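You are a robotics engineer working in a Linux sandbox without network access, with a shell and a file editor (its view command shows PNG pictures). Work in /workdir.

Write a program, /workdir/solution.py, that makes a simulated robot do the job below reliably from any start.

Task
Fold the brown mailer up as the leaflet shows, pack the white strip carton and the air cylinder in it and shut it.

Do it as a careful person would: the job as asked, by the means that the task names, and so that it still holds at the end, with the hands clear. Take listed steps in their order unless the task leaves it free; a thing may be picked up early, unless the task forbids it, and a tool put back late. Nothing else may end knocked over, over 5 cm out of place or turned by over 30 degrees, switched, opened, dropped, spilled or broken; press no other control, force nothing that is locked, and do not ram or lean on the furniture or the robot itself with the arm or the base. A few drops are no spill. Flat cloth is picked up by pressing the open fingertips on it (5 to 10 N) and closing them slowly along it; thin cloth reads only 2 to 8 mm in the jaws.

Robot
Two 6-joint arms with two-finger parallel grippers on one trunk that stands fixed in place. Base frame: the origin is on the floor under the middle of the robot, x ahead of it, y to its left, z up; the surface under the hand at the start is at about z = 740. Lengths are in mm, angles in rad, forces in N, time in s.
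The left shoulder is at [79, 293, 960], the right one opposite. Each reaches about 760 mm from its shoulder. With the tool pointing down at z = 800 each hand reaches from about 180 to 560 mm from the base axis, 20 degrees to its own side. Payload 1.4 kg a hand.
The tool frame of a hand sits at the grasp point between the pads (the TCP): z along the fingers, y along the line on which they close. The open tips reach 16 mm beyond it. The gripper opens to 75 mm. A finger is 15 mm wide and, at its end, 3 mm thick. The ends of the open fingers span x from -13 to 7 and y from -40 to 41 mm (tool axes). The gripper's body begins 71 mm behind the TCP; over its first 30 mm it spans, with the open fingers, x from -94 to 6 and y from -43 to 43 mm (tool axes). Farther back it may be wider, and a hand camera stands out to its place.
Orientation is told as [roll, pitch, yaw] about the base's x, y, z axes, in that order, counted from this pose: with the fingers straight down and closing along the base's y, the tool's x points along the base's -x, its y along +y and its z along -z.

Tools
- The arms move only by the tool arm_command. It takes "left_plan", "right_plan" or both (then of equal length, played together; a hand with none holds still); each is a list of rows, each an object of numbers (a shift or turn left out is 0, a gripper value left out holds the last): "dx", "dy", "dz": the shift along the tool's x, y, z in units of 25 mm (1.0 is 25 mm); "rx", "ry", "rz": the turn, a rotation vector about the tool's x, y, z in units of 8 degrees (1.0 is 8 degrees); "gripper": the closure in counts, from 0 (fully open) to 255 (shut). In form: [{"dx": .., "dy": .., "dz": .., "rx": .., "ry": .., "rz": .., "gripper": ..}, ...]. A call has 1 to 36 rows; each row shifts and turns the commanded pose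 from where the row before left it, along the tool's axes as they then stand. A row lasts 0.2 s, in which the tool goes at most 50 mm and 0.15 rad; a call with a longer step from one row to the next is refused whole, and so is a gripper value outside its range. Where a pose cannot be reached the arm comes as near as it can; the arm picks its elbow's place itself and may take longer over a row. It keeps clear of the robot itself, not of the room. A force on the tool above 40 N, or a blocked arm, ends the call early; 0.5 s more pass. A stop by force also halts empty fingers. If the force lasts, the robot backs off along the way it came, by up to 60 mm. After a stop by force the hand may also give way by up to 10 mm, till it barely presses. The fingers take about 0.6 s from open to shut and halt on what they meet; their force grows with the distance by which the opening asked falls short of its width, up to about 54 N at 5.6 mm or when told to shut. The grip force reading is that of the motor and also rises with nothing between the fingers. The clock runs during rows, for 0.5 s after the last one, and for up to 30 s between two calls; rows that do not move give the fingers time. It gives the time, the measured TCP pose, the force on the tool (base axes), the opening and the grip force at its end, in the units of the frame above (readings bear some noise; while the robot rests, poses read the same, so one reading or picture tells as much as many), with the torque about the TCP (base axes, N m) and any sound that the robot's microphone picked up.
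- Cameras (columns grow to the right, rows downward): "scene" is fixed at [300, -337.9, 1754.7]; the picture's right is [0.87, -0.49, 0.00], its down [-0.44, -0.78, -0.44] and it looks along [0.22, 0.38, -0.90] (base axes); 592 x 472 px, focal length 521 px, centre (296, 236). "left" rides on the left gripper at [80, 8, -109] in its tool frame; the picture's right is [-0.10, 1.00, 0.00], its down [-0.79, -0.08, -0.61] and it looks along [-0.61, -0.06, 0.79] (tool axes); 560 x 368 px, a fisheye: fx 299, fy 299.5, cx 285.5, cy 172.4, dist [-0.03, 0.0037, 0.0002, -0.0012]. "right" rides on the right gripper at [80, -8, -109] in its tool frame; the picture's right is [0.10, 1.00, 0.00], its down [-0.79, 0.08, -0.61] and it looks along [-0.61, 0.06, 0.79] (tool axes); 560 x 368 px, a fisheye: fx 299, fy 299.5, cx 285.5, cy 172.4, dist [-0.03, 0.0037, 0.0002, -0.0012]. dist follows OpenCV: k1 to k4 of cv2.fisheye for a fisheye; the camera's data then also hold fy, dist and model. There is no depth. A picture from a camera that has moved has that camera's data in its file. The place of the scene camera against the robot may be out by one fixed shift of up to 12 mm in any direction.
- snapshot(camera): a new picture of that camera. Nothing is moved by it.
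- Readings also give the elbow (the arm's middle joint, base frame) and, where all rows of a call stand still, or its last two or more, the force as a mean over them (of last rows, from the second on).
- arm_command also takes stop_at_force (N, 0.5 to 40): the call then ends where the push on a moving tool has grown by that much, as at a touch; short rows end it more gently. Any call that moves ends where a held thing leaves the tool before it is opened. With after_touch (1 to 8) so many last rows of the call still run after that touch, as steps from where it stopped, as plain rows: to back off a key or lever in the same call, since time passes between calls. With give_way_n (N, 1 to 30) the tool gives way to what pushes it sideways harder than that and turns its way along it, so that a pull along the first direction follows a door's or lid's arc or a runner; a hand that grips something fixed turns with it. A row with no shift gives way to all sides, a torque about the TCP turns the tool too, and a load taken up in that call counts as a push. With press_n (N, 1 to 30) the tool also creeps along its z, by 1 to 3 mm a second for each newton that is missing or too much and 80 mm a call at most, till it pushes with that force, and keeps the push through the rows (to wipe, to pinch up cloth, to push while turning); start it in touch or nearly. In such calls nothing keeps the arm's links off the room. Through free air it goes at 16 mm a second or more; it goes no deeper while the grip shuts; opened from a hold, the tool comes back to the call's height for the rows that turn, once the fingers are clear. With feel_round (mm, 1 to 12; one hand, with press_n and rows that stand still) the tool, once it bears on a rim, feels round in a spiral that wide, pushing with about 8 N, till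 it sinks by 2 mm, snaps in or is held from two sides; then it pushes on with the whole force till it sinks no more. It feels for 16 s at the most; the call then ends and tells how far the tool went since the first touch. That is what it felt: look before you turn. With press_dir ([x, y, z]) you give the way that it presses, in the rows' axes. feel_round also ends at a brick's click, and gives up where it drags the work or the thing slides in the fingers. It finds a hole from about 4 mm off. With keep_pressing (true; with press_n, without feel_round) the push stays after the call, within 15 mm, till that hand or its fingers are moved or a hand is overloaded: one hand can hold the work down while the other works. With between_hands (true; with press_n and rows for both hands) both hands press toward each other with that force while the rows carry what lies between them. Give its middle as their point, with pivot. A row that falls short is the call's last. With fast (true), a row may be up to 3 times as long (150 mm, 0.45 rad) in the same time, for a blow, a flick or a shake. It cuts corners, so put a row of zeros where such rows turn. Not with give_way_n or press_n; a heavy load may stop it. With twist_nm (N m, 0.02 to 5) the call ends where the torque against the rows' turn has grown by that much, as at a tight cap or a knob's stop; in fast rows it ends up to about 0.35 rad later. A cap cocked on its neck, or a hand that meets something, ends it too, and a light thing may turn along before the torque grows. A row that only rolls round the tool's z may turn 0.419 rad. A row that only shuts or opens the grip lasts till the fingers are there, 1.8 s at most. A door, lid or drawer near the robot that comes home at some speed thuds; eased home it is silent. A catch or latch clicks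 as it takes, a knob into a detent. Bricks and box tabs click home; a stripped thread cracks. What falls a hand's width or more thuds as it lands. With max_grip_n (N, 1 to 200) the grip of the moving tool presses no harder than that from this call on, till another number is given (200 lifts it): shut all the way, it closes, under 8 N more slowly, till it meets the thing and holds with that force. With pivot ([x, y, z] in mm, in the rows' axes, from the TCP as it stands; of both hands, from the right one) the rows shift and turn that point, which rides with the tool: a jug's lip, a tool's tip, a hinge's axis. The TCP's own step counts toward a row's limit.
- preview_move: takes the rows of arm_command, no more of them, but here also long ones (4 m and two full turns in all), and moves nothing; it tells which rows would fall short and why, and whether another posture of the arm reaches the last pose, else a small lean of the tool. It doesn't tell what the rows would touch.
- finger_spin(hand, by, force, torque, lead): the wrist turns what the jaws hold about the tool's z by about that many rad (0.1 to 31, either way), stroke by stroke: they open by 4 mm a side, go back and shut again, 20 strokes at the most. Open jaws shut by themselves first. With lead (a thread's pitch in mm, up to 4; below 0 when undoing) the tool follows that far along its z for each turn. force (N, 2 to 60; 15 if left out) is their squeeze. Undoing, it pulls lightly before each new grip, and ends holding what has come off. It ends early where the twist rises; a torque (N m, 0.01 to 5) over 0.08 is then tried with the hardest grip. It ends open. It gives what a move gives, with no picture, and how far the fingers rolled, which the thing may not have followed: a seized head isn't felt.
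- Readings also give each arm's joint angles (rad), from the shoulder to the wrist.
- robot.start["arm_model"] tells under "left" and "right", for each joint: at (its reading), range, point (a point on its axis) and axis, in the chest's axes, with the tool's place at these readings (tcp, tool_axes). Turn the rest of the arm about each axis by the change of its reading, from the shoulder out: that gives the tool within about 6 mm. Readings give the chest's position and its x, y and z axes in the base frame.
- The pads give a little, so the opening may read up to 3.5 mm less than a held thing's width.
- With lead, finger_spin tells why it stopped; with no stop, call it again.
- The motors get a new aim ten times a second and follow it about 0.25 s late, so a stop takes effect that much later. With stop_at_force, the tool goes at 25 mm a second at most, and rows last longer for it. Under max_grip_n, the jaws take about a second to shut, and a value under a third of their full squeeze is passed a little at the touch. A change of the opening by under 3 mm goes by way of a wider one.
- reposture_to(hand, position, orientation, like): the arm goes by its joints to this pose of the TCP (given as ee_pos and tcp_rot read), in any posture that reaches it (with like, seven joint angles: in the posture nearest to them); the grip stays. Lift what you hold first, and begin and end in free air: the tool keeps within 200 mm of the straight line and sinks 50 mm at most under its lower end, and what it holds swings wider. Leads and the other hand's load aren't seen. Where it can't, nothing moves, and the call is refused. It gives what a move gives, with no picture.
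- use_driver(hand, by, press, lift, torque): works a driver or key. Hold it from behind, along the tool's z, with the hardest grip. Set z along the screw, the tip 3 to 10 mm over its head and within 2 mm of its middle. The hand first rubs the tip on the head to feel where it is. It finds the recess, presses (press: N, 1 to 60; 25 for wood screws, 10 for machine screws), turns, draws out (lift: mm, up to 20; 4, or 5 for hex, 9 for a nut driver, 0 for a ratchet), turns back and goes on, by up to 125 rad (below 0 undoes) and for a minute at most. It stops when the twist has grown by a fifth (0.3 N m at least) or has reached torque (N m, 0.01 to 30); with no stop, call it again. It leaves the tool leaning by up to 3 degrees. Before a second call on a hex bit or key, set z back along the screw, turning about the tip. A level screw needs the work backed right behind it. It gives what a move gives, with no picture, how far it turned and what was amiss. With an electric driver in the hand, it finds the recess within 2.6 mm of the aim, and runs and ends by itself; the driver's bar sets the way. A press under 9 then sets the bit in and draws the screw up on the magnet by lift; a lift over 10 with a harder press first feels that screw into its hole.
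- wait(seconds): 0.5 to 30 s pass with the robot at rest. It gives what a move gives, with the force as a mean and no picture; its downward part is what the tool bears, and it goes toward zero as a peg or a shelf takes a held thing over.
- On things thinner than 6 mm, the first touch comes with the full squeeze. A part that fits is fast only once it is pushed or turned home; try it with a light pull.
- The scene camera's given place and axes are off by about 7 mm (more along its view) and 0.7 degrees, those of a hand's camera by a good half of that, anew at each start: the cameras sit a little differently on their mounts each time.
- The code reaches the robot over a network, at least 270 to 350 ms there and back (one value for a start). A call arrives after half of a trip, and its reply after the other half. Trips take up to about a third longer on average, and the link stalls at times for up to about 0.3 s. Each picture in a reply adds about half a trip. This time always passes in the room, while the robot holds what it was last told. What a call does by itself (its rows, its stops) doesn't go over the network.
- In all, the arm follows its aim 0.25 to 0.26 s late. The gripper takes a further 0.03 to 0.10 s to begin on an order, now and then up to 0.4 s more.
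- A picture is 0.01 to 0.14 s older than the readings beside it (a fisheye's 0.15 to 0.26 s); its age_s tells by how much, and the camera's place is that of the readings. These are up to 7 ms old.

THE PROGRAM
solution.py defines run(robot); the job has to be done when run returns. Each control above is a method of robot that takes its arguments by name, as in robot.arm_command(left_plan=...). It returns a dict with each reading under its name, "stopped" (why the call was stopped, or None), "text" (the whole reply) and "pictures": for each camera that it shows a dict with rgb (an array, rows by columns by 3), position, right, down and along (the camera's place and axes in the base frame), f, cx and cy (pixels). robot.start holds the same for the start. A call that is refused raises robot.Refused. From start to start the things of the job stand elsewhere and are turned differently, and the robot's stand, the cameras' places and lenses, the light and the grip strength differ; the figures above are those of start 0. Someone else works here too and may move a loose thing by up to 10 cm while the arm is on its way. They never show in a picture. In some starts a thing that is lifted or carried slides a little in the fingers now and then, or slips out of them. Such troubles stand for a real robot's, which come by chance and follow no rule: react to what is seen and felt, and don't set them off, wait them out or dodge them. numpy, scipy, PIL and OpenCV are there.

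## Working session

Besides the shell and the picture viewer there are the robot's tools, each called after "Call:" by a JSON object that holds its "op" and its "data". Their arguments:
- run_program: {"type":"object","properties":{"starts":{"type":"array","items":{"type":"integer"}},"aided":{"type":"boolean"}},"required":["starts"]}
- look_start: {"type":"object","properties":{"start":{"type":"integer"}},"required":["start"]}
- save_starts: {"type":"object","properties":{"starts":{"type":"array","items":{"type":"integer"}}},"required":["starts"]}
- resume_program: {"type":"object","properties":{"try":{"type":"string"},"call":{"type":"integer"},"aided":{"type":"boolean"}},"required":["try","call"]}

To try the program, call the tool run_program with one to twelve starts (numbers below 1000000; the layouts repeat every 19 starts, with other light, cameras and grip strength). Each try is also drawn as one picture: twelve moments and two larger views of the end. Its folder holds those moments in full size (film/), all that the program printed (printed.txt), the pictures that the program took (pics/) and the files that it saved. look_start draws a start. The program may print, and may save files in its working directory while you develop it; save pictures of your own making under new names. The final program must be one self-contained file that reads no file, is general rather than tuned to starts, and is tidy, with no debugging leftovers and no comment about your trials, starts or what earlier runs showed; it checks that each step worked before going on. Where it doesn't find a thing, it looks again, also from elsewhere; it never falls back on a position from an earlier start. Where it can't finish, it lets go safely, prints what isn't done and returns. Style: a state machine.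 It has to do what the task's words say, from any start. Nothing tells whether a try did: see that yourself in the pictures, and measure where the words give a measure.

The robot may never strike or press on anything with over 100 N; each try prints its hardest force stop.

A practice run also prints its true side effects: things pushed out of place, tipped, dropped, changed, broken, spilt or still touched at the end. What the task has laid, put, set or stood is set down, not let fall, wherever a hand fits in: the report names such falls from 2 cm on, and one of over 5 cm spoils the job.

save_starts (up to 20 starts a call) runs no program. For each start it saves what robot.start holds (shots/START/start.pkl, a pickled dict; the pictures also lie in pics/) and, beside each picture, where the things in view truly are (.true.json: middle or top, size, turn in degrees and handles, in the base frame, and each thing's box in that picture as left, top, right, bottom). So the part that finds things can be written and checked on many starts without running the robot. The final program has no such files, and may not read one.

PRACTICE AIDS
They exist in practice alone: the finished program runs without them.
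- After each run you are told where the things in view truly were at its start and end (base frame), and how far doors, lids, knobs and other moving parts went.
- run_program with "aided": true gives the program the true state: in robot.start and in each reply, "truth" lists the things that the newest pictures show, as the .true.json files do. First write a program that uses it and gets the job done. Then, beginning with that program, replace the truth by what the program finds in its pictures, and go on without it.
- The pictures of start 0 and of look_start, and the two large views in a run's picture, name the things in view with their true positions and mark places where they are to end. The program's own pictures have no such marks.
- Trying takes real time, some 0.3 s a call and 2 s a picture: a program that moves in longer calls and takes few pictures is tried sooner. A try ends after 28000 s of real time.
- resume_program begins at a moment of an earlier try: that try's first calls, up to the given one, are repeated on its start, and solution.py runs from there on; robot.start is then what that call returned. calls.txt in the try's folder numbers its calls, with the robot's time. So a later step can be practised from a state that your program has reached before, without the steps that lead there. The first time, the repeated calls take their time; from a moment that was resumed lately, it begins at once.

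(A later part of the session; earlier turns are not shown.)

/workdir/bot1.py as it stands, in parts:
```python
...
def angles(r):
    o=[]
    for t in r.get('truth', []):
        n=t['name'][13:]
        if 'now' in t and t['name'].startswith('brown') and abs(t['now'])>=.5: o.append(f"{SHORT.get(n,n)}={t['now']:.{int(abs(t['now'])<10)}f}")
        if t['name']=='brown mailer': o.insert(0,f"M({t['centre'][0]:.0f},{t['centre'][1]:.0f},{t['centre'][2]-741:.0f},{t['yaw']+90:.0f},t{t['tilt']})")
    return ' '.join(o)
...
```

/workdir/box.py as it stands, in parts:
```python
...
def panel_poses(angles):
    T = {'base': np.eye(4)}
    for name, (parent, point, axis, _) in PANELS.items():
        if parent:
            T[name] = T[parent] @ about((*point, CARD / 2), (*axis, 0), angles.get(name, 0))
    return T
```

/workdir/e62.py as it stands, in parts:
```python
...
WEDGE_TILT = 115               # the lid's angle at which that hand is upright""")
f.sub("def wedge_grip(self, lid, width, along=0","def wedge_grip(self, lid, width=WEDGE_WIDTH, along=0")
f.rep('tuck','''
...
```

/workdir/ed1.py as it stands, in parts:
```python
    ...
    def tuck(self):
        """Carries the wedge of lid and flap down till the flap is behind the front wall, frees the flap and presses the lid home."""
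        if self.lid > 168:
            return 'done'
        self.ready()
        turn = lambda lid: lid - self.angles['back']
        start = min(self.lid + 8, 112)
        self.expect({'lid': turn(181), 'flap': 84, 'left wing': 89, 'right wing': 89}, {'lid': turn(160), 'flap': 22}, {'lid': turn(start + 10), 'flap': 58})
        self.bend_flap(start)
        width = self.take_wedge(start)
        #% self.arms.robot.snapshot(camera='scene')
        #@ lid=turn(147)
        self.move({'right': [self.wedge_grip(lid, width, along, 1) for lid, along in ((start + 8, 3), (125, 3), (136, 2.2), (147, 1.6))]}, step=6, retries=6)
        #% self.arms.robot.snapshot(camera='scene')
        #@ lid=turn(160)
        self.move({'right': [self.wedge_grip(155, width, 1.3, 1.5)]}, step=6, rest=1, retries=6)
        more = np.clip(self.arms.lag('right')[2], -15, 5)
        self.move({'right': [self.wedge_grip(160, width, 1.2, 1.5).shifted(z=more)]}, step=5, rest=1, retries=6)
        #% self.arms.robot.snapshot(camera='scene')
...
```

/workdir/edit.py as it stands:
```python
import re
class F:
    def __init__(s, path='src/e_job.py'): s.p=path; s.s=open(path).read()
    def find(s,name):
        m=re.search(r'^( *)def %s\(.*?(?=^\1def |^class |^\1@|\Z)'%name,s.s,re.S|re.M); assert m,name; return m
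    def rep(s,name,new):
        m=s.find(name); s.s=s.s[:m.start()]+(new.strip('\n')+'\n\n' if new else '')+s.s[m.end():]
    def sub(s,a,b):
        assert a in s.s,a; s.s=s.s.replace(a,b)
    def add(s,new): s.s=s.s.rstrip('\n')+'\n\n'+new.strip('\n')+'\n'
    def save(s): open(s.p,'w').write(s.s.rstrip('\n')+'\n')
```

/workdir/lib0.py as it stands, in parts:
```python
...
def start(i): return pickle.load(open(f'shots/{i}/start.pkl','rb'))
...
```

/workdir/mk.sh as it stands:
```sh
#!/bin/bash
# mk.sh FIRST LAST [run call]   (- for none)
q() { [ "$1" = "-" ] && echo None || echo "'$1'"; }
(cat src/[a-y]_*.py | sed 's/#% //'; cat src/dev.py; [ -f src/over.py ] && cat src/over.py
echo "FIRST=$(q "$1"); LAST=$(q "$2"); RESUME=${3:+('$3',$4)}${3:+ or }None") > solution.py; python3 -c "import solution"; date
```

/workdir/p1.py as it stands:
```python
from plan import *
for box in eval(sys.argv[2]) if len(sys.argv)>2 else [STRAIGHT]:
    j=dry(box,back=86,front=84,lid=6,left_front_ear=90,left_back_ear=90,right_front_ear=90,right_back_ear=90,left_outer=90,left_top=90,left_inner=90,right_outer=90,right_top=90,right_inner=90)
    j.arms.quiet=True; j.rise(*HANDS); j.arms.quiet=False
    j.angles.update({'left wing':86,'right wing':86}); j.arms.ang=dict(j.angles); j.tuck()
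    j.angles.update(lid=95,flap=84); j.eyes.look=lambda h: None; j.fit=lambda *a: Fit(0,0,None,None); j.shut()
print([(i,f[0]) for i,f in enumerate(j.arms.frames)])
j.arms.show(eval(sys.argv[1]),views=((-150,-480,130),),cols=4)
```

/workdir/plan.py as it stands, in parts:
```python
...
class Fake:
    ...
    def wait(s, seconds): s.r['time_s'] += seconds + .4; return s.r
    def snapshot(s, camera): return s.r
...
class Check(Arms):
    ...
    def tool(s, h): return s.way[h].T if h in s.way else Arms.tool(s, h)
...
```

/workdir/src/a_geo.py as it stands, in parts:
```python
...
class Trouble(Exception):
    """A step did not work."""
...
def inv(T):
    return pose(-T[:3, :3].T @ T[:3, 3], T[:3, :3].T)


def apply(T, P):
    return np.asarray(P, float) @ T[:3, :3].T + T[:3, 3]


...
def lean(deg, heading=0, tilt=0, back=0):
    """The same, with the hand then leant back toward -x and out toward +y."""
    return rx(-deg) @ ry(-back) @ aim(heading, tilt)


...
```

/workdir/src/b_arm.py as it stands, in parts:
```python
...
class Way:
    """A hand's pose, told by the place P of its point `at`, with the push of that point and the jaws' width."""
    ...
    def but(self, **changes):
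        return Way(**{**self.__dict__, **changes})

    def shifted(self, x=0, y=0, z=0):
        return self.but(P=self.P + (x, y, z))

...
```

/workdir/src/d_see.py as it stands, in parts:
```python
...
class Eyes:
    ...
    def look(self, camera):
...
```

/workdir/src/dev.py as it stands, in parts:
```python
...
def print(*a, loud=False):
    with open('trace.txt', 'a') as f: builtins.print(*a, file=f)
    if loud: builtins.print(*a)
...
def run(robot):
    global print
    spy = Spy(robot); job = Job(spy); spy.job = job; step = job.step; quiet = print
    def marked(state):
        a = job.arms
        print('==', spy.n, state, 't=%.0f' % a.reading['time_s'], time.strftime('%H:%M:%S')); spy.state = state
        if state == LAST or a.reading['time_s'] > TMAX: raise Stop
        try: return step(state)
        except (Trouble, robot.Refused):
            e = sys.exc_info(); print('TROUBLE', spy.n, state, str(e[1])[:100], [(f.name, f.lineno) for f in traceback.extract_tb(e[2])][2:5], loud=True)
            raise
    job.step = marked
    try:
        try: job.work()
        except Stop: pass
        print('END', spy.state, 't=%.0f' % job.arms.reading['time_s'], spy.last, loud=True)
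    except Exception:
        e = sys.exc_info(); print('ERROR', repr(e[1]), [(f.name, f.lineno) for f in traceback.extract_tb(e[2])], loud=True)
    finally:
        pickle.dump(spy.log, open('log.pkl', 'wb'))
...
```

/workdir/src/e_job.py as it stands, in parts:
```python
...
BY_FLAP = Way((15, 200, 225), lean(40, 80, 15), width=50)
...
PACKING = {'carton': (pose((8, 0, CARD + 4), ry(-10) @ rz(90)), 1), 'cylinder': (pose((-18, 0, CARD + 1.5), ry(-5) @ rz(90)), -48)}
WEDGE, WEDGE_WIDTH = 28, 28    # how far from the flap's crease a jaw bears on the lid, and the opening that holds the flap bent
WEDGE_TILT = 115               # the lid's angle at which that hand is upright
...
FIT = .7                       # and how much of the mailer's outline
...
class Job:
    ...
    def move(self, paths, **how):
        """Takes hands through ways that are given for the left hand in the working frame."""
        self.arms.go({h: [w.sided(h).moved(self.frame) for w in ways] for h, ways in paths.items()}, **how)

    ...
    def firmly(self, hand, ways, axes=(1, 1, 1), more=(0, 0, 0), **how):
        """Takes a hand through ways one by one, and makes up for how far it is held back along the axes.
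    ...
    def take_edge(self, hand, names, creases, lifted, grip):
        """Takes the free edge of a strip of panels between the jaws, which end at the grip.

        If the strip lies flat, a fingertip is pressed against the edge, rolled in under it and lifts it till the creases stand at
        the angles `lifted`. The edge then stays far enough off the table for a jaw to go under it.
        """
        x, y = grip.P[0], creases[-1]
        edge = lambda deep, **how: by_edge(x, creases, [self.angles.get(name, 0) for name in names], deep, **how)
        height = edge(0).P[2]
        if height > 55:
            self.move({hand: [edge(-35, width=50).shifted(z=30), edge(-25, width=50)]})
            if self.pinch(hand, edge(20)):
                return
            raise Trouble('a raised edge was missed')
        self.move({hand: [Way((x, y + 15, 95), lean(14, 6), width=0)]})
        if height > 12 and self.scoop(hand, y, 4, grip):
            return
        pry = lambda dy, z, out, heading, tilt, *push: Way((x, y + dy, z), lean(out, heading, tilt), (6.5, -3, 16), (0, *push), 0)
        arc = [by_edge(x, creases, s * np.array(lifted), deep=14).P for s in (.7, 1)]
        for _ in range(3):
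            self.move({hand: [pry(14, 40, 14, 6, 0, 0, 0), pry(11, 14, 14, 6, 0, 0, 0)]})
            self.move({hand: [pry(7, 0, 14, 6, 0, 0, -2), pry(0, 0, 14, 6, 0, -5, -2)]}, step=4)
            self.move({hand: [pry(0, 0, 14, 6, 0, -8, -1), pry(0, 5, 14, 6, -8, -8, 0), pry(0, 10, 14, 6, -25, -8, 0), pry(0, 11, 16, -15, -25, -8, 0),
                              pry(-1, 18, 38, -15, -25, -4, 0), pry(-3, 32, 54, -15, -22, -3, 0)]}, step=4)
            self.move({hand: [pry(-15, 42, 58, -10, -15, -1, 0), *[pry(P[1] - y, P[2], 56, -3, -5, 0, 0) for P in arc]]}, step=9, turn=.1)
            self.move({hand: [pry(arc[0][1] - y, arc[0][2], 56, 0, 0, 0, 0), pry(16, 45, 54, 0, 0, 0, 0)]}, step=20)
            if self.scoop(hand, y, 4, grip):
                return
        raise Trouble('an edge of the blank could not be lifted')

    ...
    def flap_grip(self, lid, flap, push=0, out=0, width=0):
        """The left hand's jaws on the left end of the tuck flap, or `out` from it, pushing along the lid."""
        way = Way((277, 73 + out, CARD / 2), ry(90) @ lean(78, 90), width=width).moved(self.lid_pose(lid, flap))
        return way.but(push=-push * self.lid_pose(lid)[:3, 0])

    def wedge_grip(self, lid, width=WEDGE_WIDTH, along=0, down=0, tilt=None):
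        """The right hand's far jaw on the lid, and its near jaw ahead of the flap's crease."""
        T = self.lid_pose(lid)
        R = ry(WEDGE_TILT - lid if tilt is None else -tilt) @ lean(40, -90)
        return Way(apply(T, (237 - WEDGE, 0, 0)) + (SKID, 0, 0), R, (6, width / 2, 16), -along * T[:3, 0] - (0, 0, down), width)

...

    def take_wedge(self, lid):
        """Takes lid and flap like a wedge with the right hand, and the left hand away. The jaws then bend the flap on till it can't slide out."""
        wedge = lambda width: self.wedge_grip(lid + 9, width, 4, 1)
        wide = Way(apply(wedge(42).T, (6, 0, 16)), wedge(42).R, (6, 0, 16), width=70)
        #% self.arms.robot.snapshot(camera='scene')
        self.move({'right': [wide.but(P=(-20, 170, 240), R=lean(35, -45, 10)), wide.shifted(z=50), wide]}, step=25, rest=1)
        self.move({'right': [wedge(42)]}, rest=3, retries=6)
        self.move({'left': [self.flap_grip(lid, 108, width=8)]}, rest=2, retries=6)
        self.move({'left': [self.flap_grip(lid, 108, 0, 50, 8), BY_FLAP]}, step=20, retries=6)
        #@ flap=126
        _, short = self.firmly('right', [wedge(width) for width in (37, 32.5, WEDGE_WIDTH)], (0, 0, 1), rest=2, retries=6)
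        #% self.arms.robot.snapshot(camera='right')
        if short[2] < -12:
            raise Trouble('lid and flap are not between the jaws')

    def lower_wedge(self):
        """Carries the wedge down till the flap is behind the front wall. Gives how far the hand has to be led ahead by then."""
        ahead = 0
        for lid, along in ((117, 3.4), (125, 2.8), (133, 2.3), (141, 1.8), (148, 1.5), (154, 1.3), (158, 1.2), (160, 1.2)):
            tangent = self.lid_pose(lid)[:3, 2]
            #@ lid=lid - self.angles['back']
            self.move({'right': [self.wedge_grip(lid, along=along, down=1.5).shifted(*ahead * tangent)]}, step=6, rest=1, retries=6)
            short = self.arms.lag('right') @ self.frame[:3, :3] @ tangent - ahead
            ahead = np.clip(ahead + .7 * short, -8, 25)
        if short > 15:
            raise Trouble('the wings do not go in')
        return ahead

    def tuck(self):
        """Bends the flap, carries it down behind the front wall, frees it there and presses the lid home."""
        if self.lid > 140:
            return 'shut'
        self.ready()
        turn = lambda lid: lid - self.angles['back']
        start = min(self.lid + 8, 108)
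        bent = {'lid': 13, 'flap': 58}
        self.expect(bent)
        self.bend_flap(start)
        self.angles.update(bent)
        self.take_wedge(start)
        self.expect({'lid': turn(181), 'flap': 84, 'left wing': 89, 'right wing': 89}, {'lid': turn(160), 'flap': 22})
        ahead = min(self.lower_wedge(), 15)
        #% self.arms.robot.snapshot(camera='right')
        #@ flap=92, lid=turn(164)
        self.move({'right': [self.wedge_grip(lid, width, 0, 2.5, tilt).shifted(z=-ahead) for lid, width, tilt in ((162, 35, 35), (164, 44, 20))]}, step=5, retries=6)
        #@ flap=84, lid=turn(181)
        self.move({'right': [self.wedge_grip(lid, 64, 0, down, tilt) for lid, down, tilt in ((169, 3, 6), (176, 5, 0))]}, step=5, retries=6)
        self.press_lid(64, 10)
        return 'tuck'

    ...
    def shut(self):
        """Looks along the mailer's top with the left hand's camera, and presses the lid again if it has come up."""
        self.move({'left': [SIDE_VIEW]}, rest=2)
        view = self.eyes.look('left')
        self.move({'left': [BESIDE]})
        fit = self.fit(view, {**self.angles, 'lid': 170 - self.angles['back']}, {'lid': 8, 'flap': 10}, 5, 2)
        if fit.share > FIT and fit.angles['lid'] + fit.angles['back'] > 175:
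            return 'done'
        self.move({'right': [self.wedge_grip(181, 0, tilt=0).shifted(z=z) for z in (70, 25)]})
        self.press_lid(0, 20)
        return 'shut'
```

```bash
cd /workdir && cat > ed.py <<'E'
from edit import F
f=F()
f.sub("pry(16, 45, 54, 0, 0, 0, 0)]","pry(15, 45, 46, 0, 0, 0, 0)]")
f.sub("WEDGE, WEDGE_WIDTH = 28, 28    # how far from the flap's crease a jaw bears on the lid, and the opening that holds the flap bent",
"WEDGE = 28                     # how far from the flap's crease a jaw bears on the lid\nWEDGE_FLAP = 113               # the flap's angle from which on it stays between the jaws\nGENTLE = 200")
f.sub("def wedge_grip(self, lid, width=WEDGE_WIDTH,","def wedge_grip(self, lid, width,")
f.rep('take_wedge','''
    def flap_in_jaws(self, lid):
        """The flap's angle, from how deep the right hand's camera sees its crease between the jaws."""
        fit = self.fit(self.eyes.look('right'), {**self.angles, 'lid': lid - self.angles['back'], 'flap': 112}, {'lid': 8, 'flap': 12}, 8, 2)
        tips = [(6, side * self.arms.width('right') / 2, 16) for side in (1, -1)]
        near, far = apply(inv(fit.box @ panel_poses(fit.angles)['lid']) @ self.arms.tool('right'), tips)
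        #% print('   flap', round(180 - math.degrees(math.atan2(near[2] - far[2], 237 - near[0]))), 'depth %.0f' % (237 - near[0]), GENTLE)
        return 180 - math.degrees(math.atan2(near[2] - far[2], 237 - near[0]))

    def take_wedge(self, lid):
        """Takes lid and flap like a wedge with the right hand, and the left hand away. Gives the opening that then holds them.

        The jaws bend the flap on till it can't slide out, but no farther: it has to spring back against the front wall.
        """
        wedge = lambda width: self.wedge_grip(lid + 9, width, 4, 1)
        width, more = 42, (0, 0, 0)
        wide = Way(apply(wedge(width).T, (6, 0, 16)), wedge(width).R, (6, 0, 16), width=70)
        self.move({'right': [wide.but(P=(-20, 170, 240), R=lean(35, -45, 10)), wide.shifted(z=50), wide]}, step=25, rest=1)
        self.move({'right': [wedge(width)]}, rest=3, retries=6)
        self.move({'left': [self.flap_grip(lid, 108, width=8)]}, rest=2, retries=6)
        self.move({'left': [self.flap_grip(lid, 108, 0, 50, 8), BY_FLAP]}, step=20, retries=6)
        while width > 25:
            width = min(width, self.arms.width('right')) - 3.5
            #@ flap=120
            more, _ = self.firmly('right', [wedge(width)], (0, 0, 1), more, rest=2, retries=6, max_grip_n=GENTLE)
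            self.arms.wait(.8)
            if self.flap_in_jaws(lid + 2) > WEDGE_FLAP:
                return width
        raise Trouble('lid and flap are not between the jaws')
''')
f.sub("def lower_wedge(self):","def lower_wedge(self, width):")
f.sub("[self.wedge_grip(lid, along=along, down=1.5).shifted(*ahead * tangent)]","[self.wedge_grip(lid, width, along, 1.5).shifted(*ahead * tangent).but(width=None)]")
f.sub("        self.take_wedge(start)\n","        width = self.take_wedge(start)\n")
f.sub("min(self.lower_wedge(), 15)\n        #% self.arms.robot.snapshot(camera='right')\n","min(self.lower_wedge(width), 15)\n")
f.sub("""        self.move({'right': [self.wedge_grip(lid, width, 0, 2.5, tilt).shifted(z=-ahead) for lid, width, tilt in ((162, 35, 35), (164, 44, 20))]}, step=5, retries=6)""",
"""        self.move({'right': [self.wedge_grip(lid, wide, 0, 2.5, tilt).shifted(z=-ahead) for lid, wide, tilt in ((162, width + 7, 35), (164, width + 15, 20))]},
                  step=5, retries=6, max_grip_n=200)""")
f.sub("""{**self.angles, 'lid': 170 - self.angles['back']}, {'lid': 8, 'flap': 10}, 5, 2)
        if fit.share > FIT and fit.angles['lid'] + fit.angles['back'] > 175:""","""{**self.angles, 'back': 89, 'lid': 87}, {'back': 3, 'lid': 8, 'flap': 5}, 5, 2)
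        if fit.share > FIT - .12 and fit.angles['lid'] + fit.angles['back'] > 176.5:""")
f.save()
d=F('src/dev.py')
d.sub("    global print\n","    global print, GENTLE\n    GENTLE = (7, 200)[int(robot.start['pictures']['scene']['rgb'].sum()) % 2]\n")
d.save()
E
python3 ed.py && ./mk.sh - - && sed -i "s/j.arms.ang=dict(j.angles); j.tuck()/j.arms.ang=dict(j.angles); j.flap_in_jaws=lambda lid: 120*(j.arms.way['right'].width<32); j.arms.width=lambda h: 3 if h=='left' else 60; j.tuck()/" p1.py && python3 p1.py '[0]' | cut -c1-220 | tail -30; cat plan.py | head -20
```

```text
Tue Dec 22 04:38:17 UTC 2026
 1   9.0 bend_flap:3  l-q5=0.17 l-jump=0.36
 2  10.3 bend_flap:4  l-q6=0.19
 3  17.2 bend_flap:10 MISS left (0, 6) l-q4=0.03
 5  23.6 take_wedg:9  r-box=-1(finger-/lid)
 6  25.3 take_wedg:10 r-box=-1(finger-/lid) MISS left (0, 6) l-q4=0.03
 7  30.2 take_wedg:11 r-box=-1(finger-/lid) MISS left (0, 6) l-q4=0.03 l-jump=0.40
 8  31.7 take_wedg:15 r-box=-1(finger-/lid)
 9  34.4 take_wedg:15 r-box=-1(finger-/lid)
10  37.1 take_wedg:15 r-box=-1(finger-/lid)
11  40.0 lower_wed:6  r-box=5(finger-/lid)
[(0, 'rise:7'), (1, 'bend_flap:3'), (2, 'bend_flap:4'), (3, 'bend_flap:10'), (4, 'take_wedg:8'), (5, 'take_wedg:9'), (6, 'take_wedg:10'), (7, 'take_wedg:11'), (8, 'take_wedg:15'), (9, 'take_wedg:15'), (10, 'take_wedg:15'
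"""Offline geometry: hand, arm, body and box shapes, clearances and drawings."""
import glob, re, sys, pickle
from lib0 import truth, start
SRC = ''.join(open(f).read() for f in sorted(glob.glob('/workdir/src/[a-y]_*.py')))
exec(compile(re.sub(r'#@ (.*)', r'self.arms.hint(\1)', SRC), 'src', 'exec'))
from scipy.spatial import ConvexHull
np.set_printoptions(linewidth=200, suppress=True, precision=1)
def boxpts(x, y, z): return [(a, b, c) for a in x for b in y for c in z]
def cyl(a, b, r, n=10):
    a, b = np.array(a, float), np.array(b, float); d = unit(b - a); u = unit(np.cross(d, [.3, .5, .8])); v = np.cross(d, u)
    return [p + r * (math.cos(t) * u + math.sin(t) * v) for p in (a, b) for t in np.arange(n) * 2 * math.pi / n]
class Hull:
    def __init__(s, pts, name, step=6):
        s.name = name; s.V = np.array(pts, float); H = ConvexHull(s.V); s.eq = np.unique(H.equations.round(6), axis=0); s.tri = H.simplices; s.n = H.equations[:, :3]
        E = {tuple(sorted((t[i], t[(i + 1) % 3]))) for t in H.simplices for i in range(3)}
        s.S = np.vstack([np.linspace(s.V[a], s.V[b], 2 + int(np.linalg.norm(s.V[a] - s.V[b]) / step)) for a, b in E])
        s.c = s.V.mean(0); s.r = np.linalg.norm(s.V - s.c, axis=1).max()
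    def sd(s, P): return (P @ s.eq[:, :3].T + s.eq[:, 3]).max(1)
def dist(A, TA, B, TB, far=40):
    X = inv(TA) @ TB
```

Call:
{"op": "run_program", "data": {"starts": [98,99,100,101,103,105,106,108,110,111,112,113], "aided": true}}

```text
start 98: the program ran to its end; ended at 1112 s after 425 calls; force stops 0; side effects: none; picture: runs/061_start98/film.png
truly, at the start (base frame, mm): brown mailer middle [325.0, 156.0, 741.0], turned -118.0 degrees; white strip carton middle [496.0, -216.0, 750.0], turned -76.0 degrees; brown mailer inside top [329.0, 154.0, 743.0], turned -118.0 degrees; air cylinder middle [275.0, 361.0, 751.0], turned -19.0 degrees; brown mailer left front ear middle [306.0, 309.0, 741.0], turned to -0.0 degrees (shut 90.0, open 0.0); brown mailer front wall middle [245.0, 199.0, 742.0], turned to 0.0 degrees (shut 90.0, open 0.0); brown mailer left outer wall middle [389.0, 275.0, 741.0], turned to -0.0 degrees (shut 90.0, open 0.0); red plug gauge middle [432.0, -408.0, 782.0], turned -90.0 degrees; brown mailer left wall top middle [405.0, 306.0, 741.0], turned to -0.0 degrees (shut 90.0, open 0.0); green plug gauge middle [432.0, -478.0, 782.0], turned -90.0 degrees; brown mailer left inner wall middle [421.0, 336.0, 741.0], turned to -0.0 degrees (shut 90.0, open 0.0); brown mailer left back ear middle [463.0, 226.0, 741.0], turned to 0.0 degrees (shut 90.0, open 0.0); brown mailer back wall middle [405.0, 114.0, 741.0], turned to -0.0 degrees (shut 90.0, open 0.0); brown mailer right front ear middle [187.0, 87.0, 741.0], turned to -0.0 degrees (shut 90.0, open 0.0); brown mailer right outer wall middle [262.0, 37.0, 741.0], turned to 0.0 degrees (shut 90.0, open 0.0); yellow oil bottle middle [462.0, -552.0, 790.0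], turned -90.0 degrees
truly, at the end (base frame, mm): brown mailer middle [408.0, 9.0, 741.0], turned -92.0 degrees; green plug gauge middle [432.0, -478.0, 782.0], turned -90.0 degrees; leaflet middle [245.0, 661.0, 873.0], turned 180.0 degrees; yellow oil bottle middle [462.0, -552.0, 790.0], turned -90.0 degrees; red plug gauge middle [432.0, -408.0, 782.0], turned -90.0 degrees; brown mailer left wall top middle [411.0, 109.0, 805.0], turned to 77.9 degrees (shut 90.0, open 0.0); brown mailer left front ear middle [375.0, 110.0, 774.0], turned to 89.5 degrees (shut 90.0, open 0.0); brown mailer left outer wall middle [411.0, 112.0, 773.0], turned to 89.6 degrees (shut 90.0, open 0.0); brown mailer left inner wall middle [411.0, 105.0, 775.0], turned to 101.3 degrees (shut 90.0, open 0.0)
truly, parts that move: brown mailer left front ear turns from 90 (shut) to 0 (open) degrees: -0 at the start, -6 to 148 on the way, 89.5 at the end; brown mailer front wall turns from 90 (shut) to 0 (open) degrees: 0 at the start, 0 to 137.7 on the way, 83.4 at the end; brown mailer left outer wall turns from 90 (shut) to 0 (open) degrees: -0 at the start, -0 to 90.5 on the way, 89.6 at the end; brown mailer left wall top turns from 90 (shut) to 0 (open) degrees: -0 at the start, -0 to 80.7 on the way, 77.9 at the end; brown mailer left inner wall turns from 90 (shut) to 0 (open) degrees: -0 at the start, -0 to 130.6 on the way, 101.3 at the end; brown mailer left back ear turns from 90 (shut) to 0 (open) degrees: 0 at the start, -7.1 to 148.2 on the way, 89.5 at the end; brown mailer back wall turns from 90 (shut) to 0 (open) degrees: -0 at the start, -0 to 138.3 on the way, 86 at the end; brown mailer right front ear turns from 90 (shut) to 0 (open) degrees: -0 at the start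, -6 to 143.7 on the way, 89.5 at the end
END shut t=1112 ['M(408,9,-2.0)', 'LFe=90', 'Li=101', 'Lo=90', 'Lt=78']

start 99: the program ran to its end; ended at 1116 s after 429 calls; force stops 0; side effects: none; picture: runs/061_start99/film.png
truly, at the start (base frame, mm): brown mailer middle [255.0, -80.0, 742.0], turned -103.0 degrees; white strip carton middle [517.0, -266.0, 752.0], turned -74.0 degrees; brown mailer inside top [259.0, -81.0, 743.0], turned -103.0 degrees; air cylinder middle [358.0, 289.0, 749.0], turned -55.0 degrees; green plug gauge middle [382.0, -528.0, 782.0], turned -90.0 degrees; brown mailer left outer wall middle [287.0, 52.0, 742.0], turned to -0.0 degrees (shut 90.0, open 0.0); yellow oil bottle middle [412.0, -602.0, 790.0], turned -90.0 degrees; brown mailer left wall top middle [295.0, 86.0, 742.0], turned to -0.0 degrees (shut 90.0, open 0.0); red plug gauge middle [382.0, -458.0, 782.0], turned -90.0 degrees; brown mailer left front ear middle [198.0, 64.0, 742.0], turned to -0.0 degrees (shut 90.0, open 0.0); brown mailer left inner wall middle [303.0, 119.0, 742.0], turned to -0.0 degrees (shut 90.0, open 0.0); brown mailer left back ear middle [371.0, 22.0, 742.0], turned to 0.0 degrees (shut 90.0, open 0.0); brown mailer front wall middle [167.0, -59.0, 742.0], turned to -0.0 degrees (shut 90.0, open 0.0); brown mailer back wall middle [343.0, -101.0, 742.0], turned to -0.0 degrees (shut 90.0, open 0.0); brown mailer left lid wing middle [457.0, -9.0, 741.0], turned to 0.0 degrees (shut 90.0, open 0.0); brown mailer lid middle [430.0, -121.0, 741.0], turned to -0.0 degrees (shut 90.0, open 0.0)
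truly, at the end (base frame, mm): brown mailer middle [403.0, 20.0, 741.0], turned -91.0 degrees; green plug gauge middle [382.0, -528.0, 782.0], turned -90.0 degrees; red plug gauge middle [382.0, -458.0, 782.0], turned -90.0 degrees; leaflet middle [195.0, 611.0, 873.0], turned 180.0 degrees; yellow oil bottle middle [412.0, -602.0, 790.0], turned -90.0 degrees; brown mailer left wall top middle [405.0, 120.0, 805.0], turned to 77.0 degrees (shut 90.0, open 0.0); brown mailer left front ear middle [369.0, 121.0, 775.0], turned to 89.5 degrees (shut 90.0, open 0.0); brown mailer left outer wall middle [405.0, 123.0, 773.0], turned to 89.7 degrees (shut 90.0, open 0.0); brown mailer left inner wall middle [405.0, 116.0, 775.0], turned to 102.2 degrees (shut 90.0, open 0.0)
truly, parts that move: brown mailer left outer wall turns from 90 (shut) to 0 (open) degrees: -0 at the start, -0 to 90.6 on the way, 89.7 at the end; brown mailer left wall top turns from 90 (shut) to 0 (open) degrees: -0 at the start, -0 to 80.9 on the way, 77 at the end; brown mailer left front ear turns from 90 (shut) to 0 (open) degrees: -0 at the start, -10.8 to 146.7 on the way, 89.5 at the end; brown mailer left inner wall turns from 90 (shut) to 0 (open) degrees: -0 at the start, -0.1 to 132.7 on the way, 102.2 at the end; brown mailer left back ear turns from 90 (shut) to 0 (open) degrees: 0 at the start, -8.4 to 153.4 on the way, 89.5 at the end; brown mailer front wall turns from 90 (shut) to 0 (open) degrees: -0 at the start, -0 to 140.1 on the way, 83.4 at the end; brown mailer back wall turns from 90 (shut) to 0 (open) degrees: -0 at the start, -0 to 138.9 on the way, 86.9 at the end; brown mailer left lid wing turns from 90 (shut) to 0 (open) degrees: 0 at the start, 0 to 149.8 on the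 way, 89.1 at the end
END shut t=1115 ['M(403,20,-1.0)', 'LFe=90', 'Li=102', 'Lo=90', 'Lt=77']

start 100: the program ran to its end; ended at 1151 s after 437 calls; force stops 0; side effects: none; picture: runs/061_start100/film.png
truly, at the start (base frame, mm): brown mailer middle [429.0, -18.0, 742.0], turned -124.0 degrees; white strip carton middle [568.0, -300.0, 752.0], turned 80.0 degrees; brown mailer inside top [432.0, -20.0, 743.0], turned -124.0 degrees; air cylinder middle [364.0, 274.0, 749.0], turned 88.0 degrees; brown mailer front wall middle [354.0, 33.0, 742.0], turned to 0.0 degrees (shut 90.0, open 0.0); brown mailer left front ear middle [426.0, 137.0, 742.0], turned to -0.0 degrees (shut 90.0, open 0.0); brown mailer right outer wall middle [353.0, -129.0, 741.0], turned to 0.0 degrees (shut 90.0, open 0.0); brown mailer right front ear middle [284.0, -72.0, 741.0], turned to 0.0 degrees (shut 90.0, open 0.0); brown mailer right wall top middle [333.0, -158.0, 741.0], turned to 0.0 degrees (shut 90.0, open 0.0); brown mailer right inner wall middle [314.0, -187.0, 741.0], turned to 0.0 degrees (shut 90.0, open 0.0); brown mailer left outer wall middle [505.0, 94.0, 742.0], turned to -0.0 degrees (shut 90.0, open 0.0); brown mailer right back ear middle [431.0, -172.0, 741.0], turned to 0.0 degrees (shut 90.0, open 0.0); brown mailer left wall top middle [524.0, 122.0, 742.0], turned to -0.0 degrees (shut 90.0, open 0.0); brown mailer left inner wall middle [544.0, 151.0, 742.0], turned to -0.0 degrees (shut 90.0, open 0.0); brown mailer back wall middle [503.0, -69.0, 742.0], turned to -0.0 degrees (shut 90.0, open 0.0); brown mailer left back ear middle [573.0, 36.0, 742.0], turned to 0.0 degrees (shut 90.0, open 0.0)
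truly, at the end (base frame, mm): brown mailer middle [406.0, 24.0, 741.0], turned -90.0 degrees; leaflet middle [345.0, 561.0, 873.0], turned 180.0 degrees; brown mailer left wall top middle [406.0, 124.0, 805.0], turned to 78.7 degrees (shut 90.0, open 0.0); brown mailer left front ear middle [370.0, 124.0, 775.0], turned to 89.5 degrees (shut 90.0, open 0.0); red plug gauge middle [532.0, -508.0, 782.0], turned -90.0 degrees; green plug gauge middle [532.0, -578.0, 782.0], turned -90.0 degrees; brown mailer left outer wall middle [406.0, 127.0, 773.0], turned to 89.6 degrees (shut 90.0, open 0.0); brown mailer left lid wing middle [412.0, 116.0, 779.0], turned to 89.1 degrees (shut 90.0, open 0.0); yellow oil bottle middle [562.0, -652.0, 790.0], turned -90.0 degrees
truly, parts that move: brown mailer front wall turns from 90 (shut) to 0 (open) degrees: 0 at the start, 0 to 137.9 on the way, 83.4 at the end; brown mailer left front ear turns from 90 (shut) to 0 (open) degrees: -0 at the start, -6.3 to 147 on the way, 89.5 at the end; brown mailer right outer wall turns from 90 (shut) to 0 (open) degrees: 0 at the start, 0 to 90.4 on the way, 89.6 at the end; brown mailer right front ear turns from 90 (shut) to 0 (open) degrees: 0 at the start, -6.3 to 144.4 on the way, 89.5 at the end; brown mailer right wall top turns from 90 (shut) to 0 (open) degrees: 0 at the start, 0 to 80.3 on the way, 78.5 at the end; brown mailer right inner wall turns from 90 (shut) to 0 (open) degrees: 0 at the start, -0.1 to 134.6 on the way, 100.7 at the end; brown mailer left outer wall turns from 90 (shut) to 0 (open) degrees: -0 at the start, -0.6 to 90.6 on the way, 89.6 at the end; brown mailer right back ear turns from 90 (shut) to 0 (open) degrees: 0 at the start, -7.3 to 135.1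 on the way, 89.5 at the end
END shut t=1150 ['M(406,24,0.0)', 'LFe=90', 'Li=100', 'Lo=90', 'Lt=79', 'Lw=89']

start 101: the program ran to its end; ended at 1065 s after 410 calls; force stops 0; side effects: none; picture: runs/061_start101/film.png
truly, at the start (base frame, mm): brown mailer middle [302.0, 124.0, 742.0], turned -57.0 degrees; white strip carton middle [429.0, -245.0, 750.0], turned -133.0 degrees; brown mailer inside top [305.0, 126.0, 743.0], turned -57.0 degrees; air cylinder middle [419.0, 320.0, 752.0], turned -64.0 degrees; brown mailer right front ear middle [297.0, -30.0, 742.0], turned to -0.0 degrees (shut 90.0, open 0.0); brown mailer right outer wall middle [376.0, 11.0, 742.0], turned to -0.0 degrees (shut 90.0, open 0.0); brown mailer right wall top middle [396.0, -18.0, 742.0], turned to -0.0 degrees (shut 90.0, open 0.0); brown mailer front wall middle [227.0, 74.0, 742.0], turned to 0.0 degrees (shut 90.0, open 0.0); brown mailer right inner wall middle [415.0, -46.0, 742.0], turned to -0.0 degrees (shut 90.0, open 0.0); brown mailer left back ear middle [307.0, 279.0, 742.0], turned to 0.0 degrees (shut 90.0, open 0.0); brown mailer back wall middle [378.0, 174.0, 741.0], turned to -0.0 degrees (shut 90.0, open 0.0); brown mailer right back ear middle [446.0, 68.0, 742.0], turned to -0.0 degrees (shut 90.0, open 0.0); brown mailer left outer wall middle [228.0, 237.0, 742.0], turned to 0.0 degrees (shut 90.0, open 0.0); brown mailer left lid wing middle [389.0, 320.0, 741.0], turned to -0.0 degrees (shut 90.0, open 0.0); brown mailer left wall top middle [209.0, 266.0, 742.0], turned to -0.0 degrees (shut 90.0, open 0.0); brown mailer lid middle [452.0, 223.0, 741.0], turned to -0.0 degrees (shut 90.0, open 0.0)
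truly, at the end (base frame, mm): brown mailer middle [409.0, 15.0, 741.0], turned -91.0 degrees; green plug gauge middle [432.0, -478.0, 782.0], turned -90.0 degrees; leaflet middle [245.0, 661.0, 873.0], turned 180.0 degrees; yellow oil bottle middle [462.0, -552.0, 790.0], turned -90.0 degrees; red plug gauge middle [432.0, -408.0, 782.0], turned -90.0 degrees; brown mailer left wall top middle [411.0, 116.0, 805.0], turned to 77.3 degrees (shut 90.0, open 0.0); brown mailer left front ear middle [374.0, 116.0, 775.0], turned to 89.5 degrees (shut 90.0, open 0.0); brown mailer left outer wall middle [411.0, 119.0, 773.0], turned to 89.7 degrees (shut 90.0, open 0.0); brown mailer left inner wall middle [411.0, 112.0, 775.0], turned to 101.8 degrees (shut 90.0, open 0.0)
truly, parts that move: brown mailer right front ear turns from 90 (shut) to 0 (open) degrees: -0 at the start, -7.1 to 144.8 on the way, 89.6 at the end; brown mailer right outer wall turns from 90 (shut) to 0 (open) degrees: -0 at the start, -0 to 90.4 on the way, 89.6 at the end; brown mailer right wall top turns from 90 (shut) to 0 (open) degrees: -0 at the start, -0 to 80.6 on the way, 78.9 at the end; brown mailer front wall turns from 90 (shut) to 0 (open) degrees: 0 at the start, 0 to 138.3 on the way, 83.4 at the end; brown mailer right inner wall turns from 90 (shut) to 0 (open) degrees: -0 at the start, -0 to 135.5 on the way, 100.3 at the end; brown mailer left back ear turns from 90 (shut) to 0 (open) degrees: 0 at the start, -9.8 to 141.6 on the way, 89.5 at the end; brown mailer back wall turns from 90 (shut) to 0 (open) degrees: -0 at the start, -0.1 to 139.6 on the way, 88.3 at the end; brown mailer right back ear turns from 90 (shut) to 0 (open) degrees: -0 at the start, -9.8 to 136.5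 on the way, 89.5 at the end
END shut t=1065 ['M(409,15,-1.0)', 'LFe=90', 'Li=102', 'Lo=90', 'Lt=77']

start 103: the program ran to its end; ended at 1110 s after 436 calls; force stops 0; side effects: none; picture: runs/061_start103/film.png
truly, at the start (base frame, mm): brown mailer middle [386.0, -60.0, 741.0], turned -85.0 degrees; white strip carton middle [686.0, -251.0, 750.0], turned -177.0 degrees; brown mailer inside top [390.0, -60.0, 743.0], turned -85.0 degrees; air cylinder middle [616.0, 219.0, 749.0], turned -121.0 degrees; leaflet middle [345.0, 611.0, 873.0], turned 180.0 degrees; green plug gauge middle [532.0, -528.0, 782.0], turned -90.0 degrees; red plug gauge middle [532.0, -458.0, 782.0], turned -90.0 degrees; yellow oil bottle middle [562.0, -602.0, 790.0], turned -90.0 degrees; brown mailer right inner wall middle [405.0, -264.0, 741.0], turned to 0.0 degrees (shut 90.0, open 0.0); brown mailer right wall top middle [402.0, -229.0, 741.0], turned to 0.0 degrees (shut 90.0, open 0.0); brown mailer left inner wall middle [367.0, 143.0, 741.0], turned to 0.0 degrees (shut 90.0, open 0.0); brown mailer right front ear middle [309.0, -194.0, 741.0], turned to -0.0 degrees (shut 90.0, open 0.0); brown mailer right outer wall middle [399.0, -195.0, 741.0], turned to -0.0 degrees (shut 90.0, open 0.0); brown mailer left wall top middle [370.0, 109.0, 741.0], turned to 0.0 degrees (shut 90.0, open 0.0); brown mailer left outer wall middle [374.0, 74.0, 741.0], turned to -0.0 degrees (shut 90.0, open 0.0); brown mailer right back ear middle [487.0, -178.0, 741.0], turned to 0.0 degrees (shut 90.0, open 0.0)
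truly, at the end (base frame, mm): brown mailer middle [416.0, 28.0, 741.0], turned -89.0 degrees; leaflet middle [345.0, 611.0, 873.0], turned 180.0 degrees; brown mailer left wall top middle [414.0, 128.0, 805.0], turned to 77.8 degrees (shut 90.0, open 0.0); brown mailer left front ear middle [378.0, 127.0, 775.0], turned to 89.5 degrees (shut 90.0, open 0.0); green plug gauge middle [532.0, -528.0, 782.0], turned -90.0 degrees; brown mailer left outer wall middle [414.0, 131.0, 773.0], turned to 89.6 degrees (shut 90.0, open 0.0); red plug gauge middle [532.0, -458.0, 782.0], turned -90.0 degrees; brown mailer left inner wall middle [414.0, 124.0, 775.0], turned to 101.4 degrees (shut 90.0, open 0.0); yellow oil bottle middle [562.0, -602.0, 790.0], turned -90.0 degrees
truly, parts that move: brown mailer right inner wall turns from 90 (shut) to 0 (open) degrees: 0 at the start, 0 to 135.1 on the way, 101 at the end; brown mailer right wall top turns from 90 (shut) to 0 (open) degrees: 0 at the start, -0.1 to 80.2 on the way, 78.2 at the end; brown mailer left inner wall turns from 90 (shut) to 0 (open) degrees: 0 at the start, 0 to 129.3 on the way, 101.4 at the end; brown mailer right front ear turns from 90 (shut) to 0 (open) degrees: -0 at the start, -7.9 to 145 on the way, 89.5 at the end; brown mailer right outer wall turns from 90 (shut) to 0 (open) degrees: -0 at the start, -0 to 90.4 on the way, 89.6 at the end; brown mailer left wall top turns from 90 (shut) to 0 (open) degrees: 0 at the start, 0 to 80.1 on the way, 77.8 at the end; brown mailer left outer wall turns from 90 (shut) to 0 (open) degrees: -0 at the start, -0.7 to 90.7 on the way, 89.6 at the end; brown mailer right back ear turns from 90 (shut) to 0 (open) degrees: 0 at the start, -7.4 to 136.6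 on the way, 89.5 at the end
END shut t=1110 ['M(416,28,1.0)', 'LFe=90', 'Li=101', 'Lo=90', 'Lt=78']

start 105: the program ran to its end; ended at 198 s after 84 calls; force stops 0; side effects: none; picture: runs/061_start105/film.png
truly, at the start (base frame, mm): brown mailer middle [421.0, -210.0, 741.0], turned -72.0 degrees; white strip carton middle [613.0, -381.0, 750.0], turned 14.0 degrees; brown mailer inside top [425.0, -209.0, 743.0], turned -72.0 degrees; air cylinder middle [569.0, 239.0, 749.0], turned 120.0 degrees; leaflet middle [345.0, 511.0, 873.0], turned 180.0 degrees; green plug gauge middle [532.0, -628.0, 782.0], turned -90.0 degrees; red plug gauge middle [532.0, -558.0, 782.0], turned -90.0 degrees; brown mailer right front ear middle [375.0, -358.0, 741.0], turned to -0.0 degrees (shut 90.0, open 0.0); brown mailer right inner wall middle [483.0, -405.0, 741.0], turned to 0.0 degrees (shut 90.0, open 0.0); yellow oil bottle middle [562.0, -702.0, 790.0], turned -90.0 degrees; brown mailer right wall top middle [473.0, -372.0, 741.0], turned to 0.0 degrees (shut 90.0, open 0.0); brown mailer right outer wall middle [462.0, -339.0, 741.0], turned to -0.0 degrees (shut 90.0, open 0.0); brown mailer front wall middle [335.0, -238.0, 741.0], turned to 0.0 degrees (shut 90.0, open 0.0)
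truly, at the end (base frame, mm): brown mailer middle [421.0, -210.0, 741.0], turned -72.0 degrees; white strip carton middle [613.0, -381.0, 750.0], turned 14.0 degrees; brown mailer inside top [425.0, -209.0, 743.0], turned -72.0 degrees; air cylinder middle [569.0, 239.0, 749.0], turned 120.0 degrees; leaflet middle [345.0, 511.0, 873.0], turned 180.0 degrees; brown mailer right front ear middle [375.0, -358.0, 741.0], turned to -0.0 degrees (shut 90.0, open 0.0); red plug gauge middle [532.0, -558.0, 782.0], turned -90.0 degrees; green plug gauge middle [532.0, -628.0, 782.0], turned -90.0 degrees; brown mailer right inner wall middle [483.0, -405.0, 741.0], turned to 0.0 degrees (shut 90.0, open 0.0); brown mailer right wall top middle [473.0, -372.0, 741.0], turned to 0.0 degrees (shut 90.0, open 0.0); brown mailer right outer wall middle [462.0, -339.0, 741.0], turned to -0.0 degrees (shut 90.0, open 0.0)
truly, parts that move: brown mailer right front ear turns from 90 (shut) to 0 (open) degrees: -0 at the start, -0 to -0 on the way, -0 at the end; brown mailer right inner wall turns from 90 (shut) to 0 (open) degrees: 0 at the start, 0 to 0 on the way, 0 at the end; brown mailer right wall top turns from 90 (shut) to 0 (open) degrees: 0 at the start, 0 to 0 on the way, 0 at the end; brown mailer right outer wall turns from 90 (shut) to 0 (open) degrees: -0 at the start, -0 to -0 on the way, -0 at the end; brown mailer front wall turns from 90 (shut) to 0 (open) degrees: 0 at the start, 0 to 0 on the way, 0 at the end; brown mailer left back ear turns from 90 (shut) to 0 (open) degrees: 0 at the start, 0 to 0 on the way, 0 at the end; brown mailer left outer wall turns from 90 (shut) to 0 (open) degrees: -0 at the start, -0 to -0 on the way, -0 at the end; brown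 mailer back wall turns from 90 (shut) to 0 (open) degrees: -0 at the start, -0 to -0 on the way, -0 at the end
TROUBLE 37 clear_table the cylinder was not found [('clear_table', 1206), ('find', 1085)]
TROUBLE 42 clear_table the cylinder was not found [('clear_table', 1206), ('find', 1085)]
TROUBLE 47 clear_table the cylinder was not found [('clear_table', 1206), ('find', 1085)]
TROUBLE 52 clear_table the cylinder was not found [('clear_table', 1206), ('find', 1085)]
TROUBLE 57 clear_table the cylinder was not found [('clear_table', 1206), ('find', 1085)]
TROUBLE 62 clear_table the cylinder was not found [('clear_table', 1206), ('find', 1085)]
TROUBLE 67 clear_table the cylinder was not found [('clear_table', 1206), ('find', 1085)]
TROUBLE 72 clear_table the cylinder was not found [('clear_table', 1206), ('find', 1085)]
TROUBLE 77 clear_table the cylinder was not found [('clear_table', 1206), ('find', 1085)]
TROUBLE 82 clear_table the cylinder was not found [('clear_table', 1206), ('find', 1085)]
END clear_table t=198 ['M(421,-210,18.0)']

start 106: the program ran to its end; ended at 1128 s after 414 calls; force stops 0; side effects: none; picture: runs/061_start106/film.png
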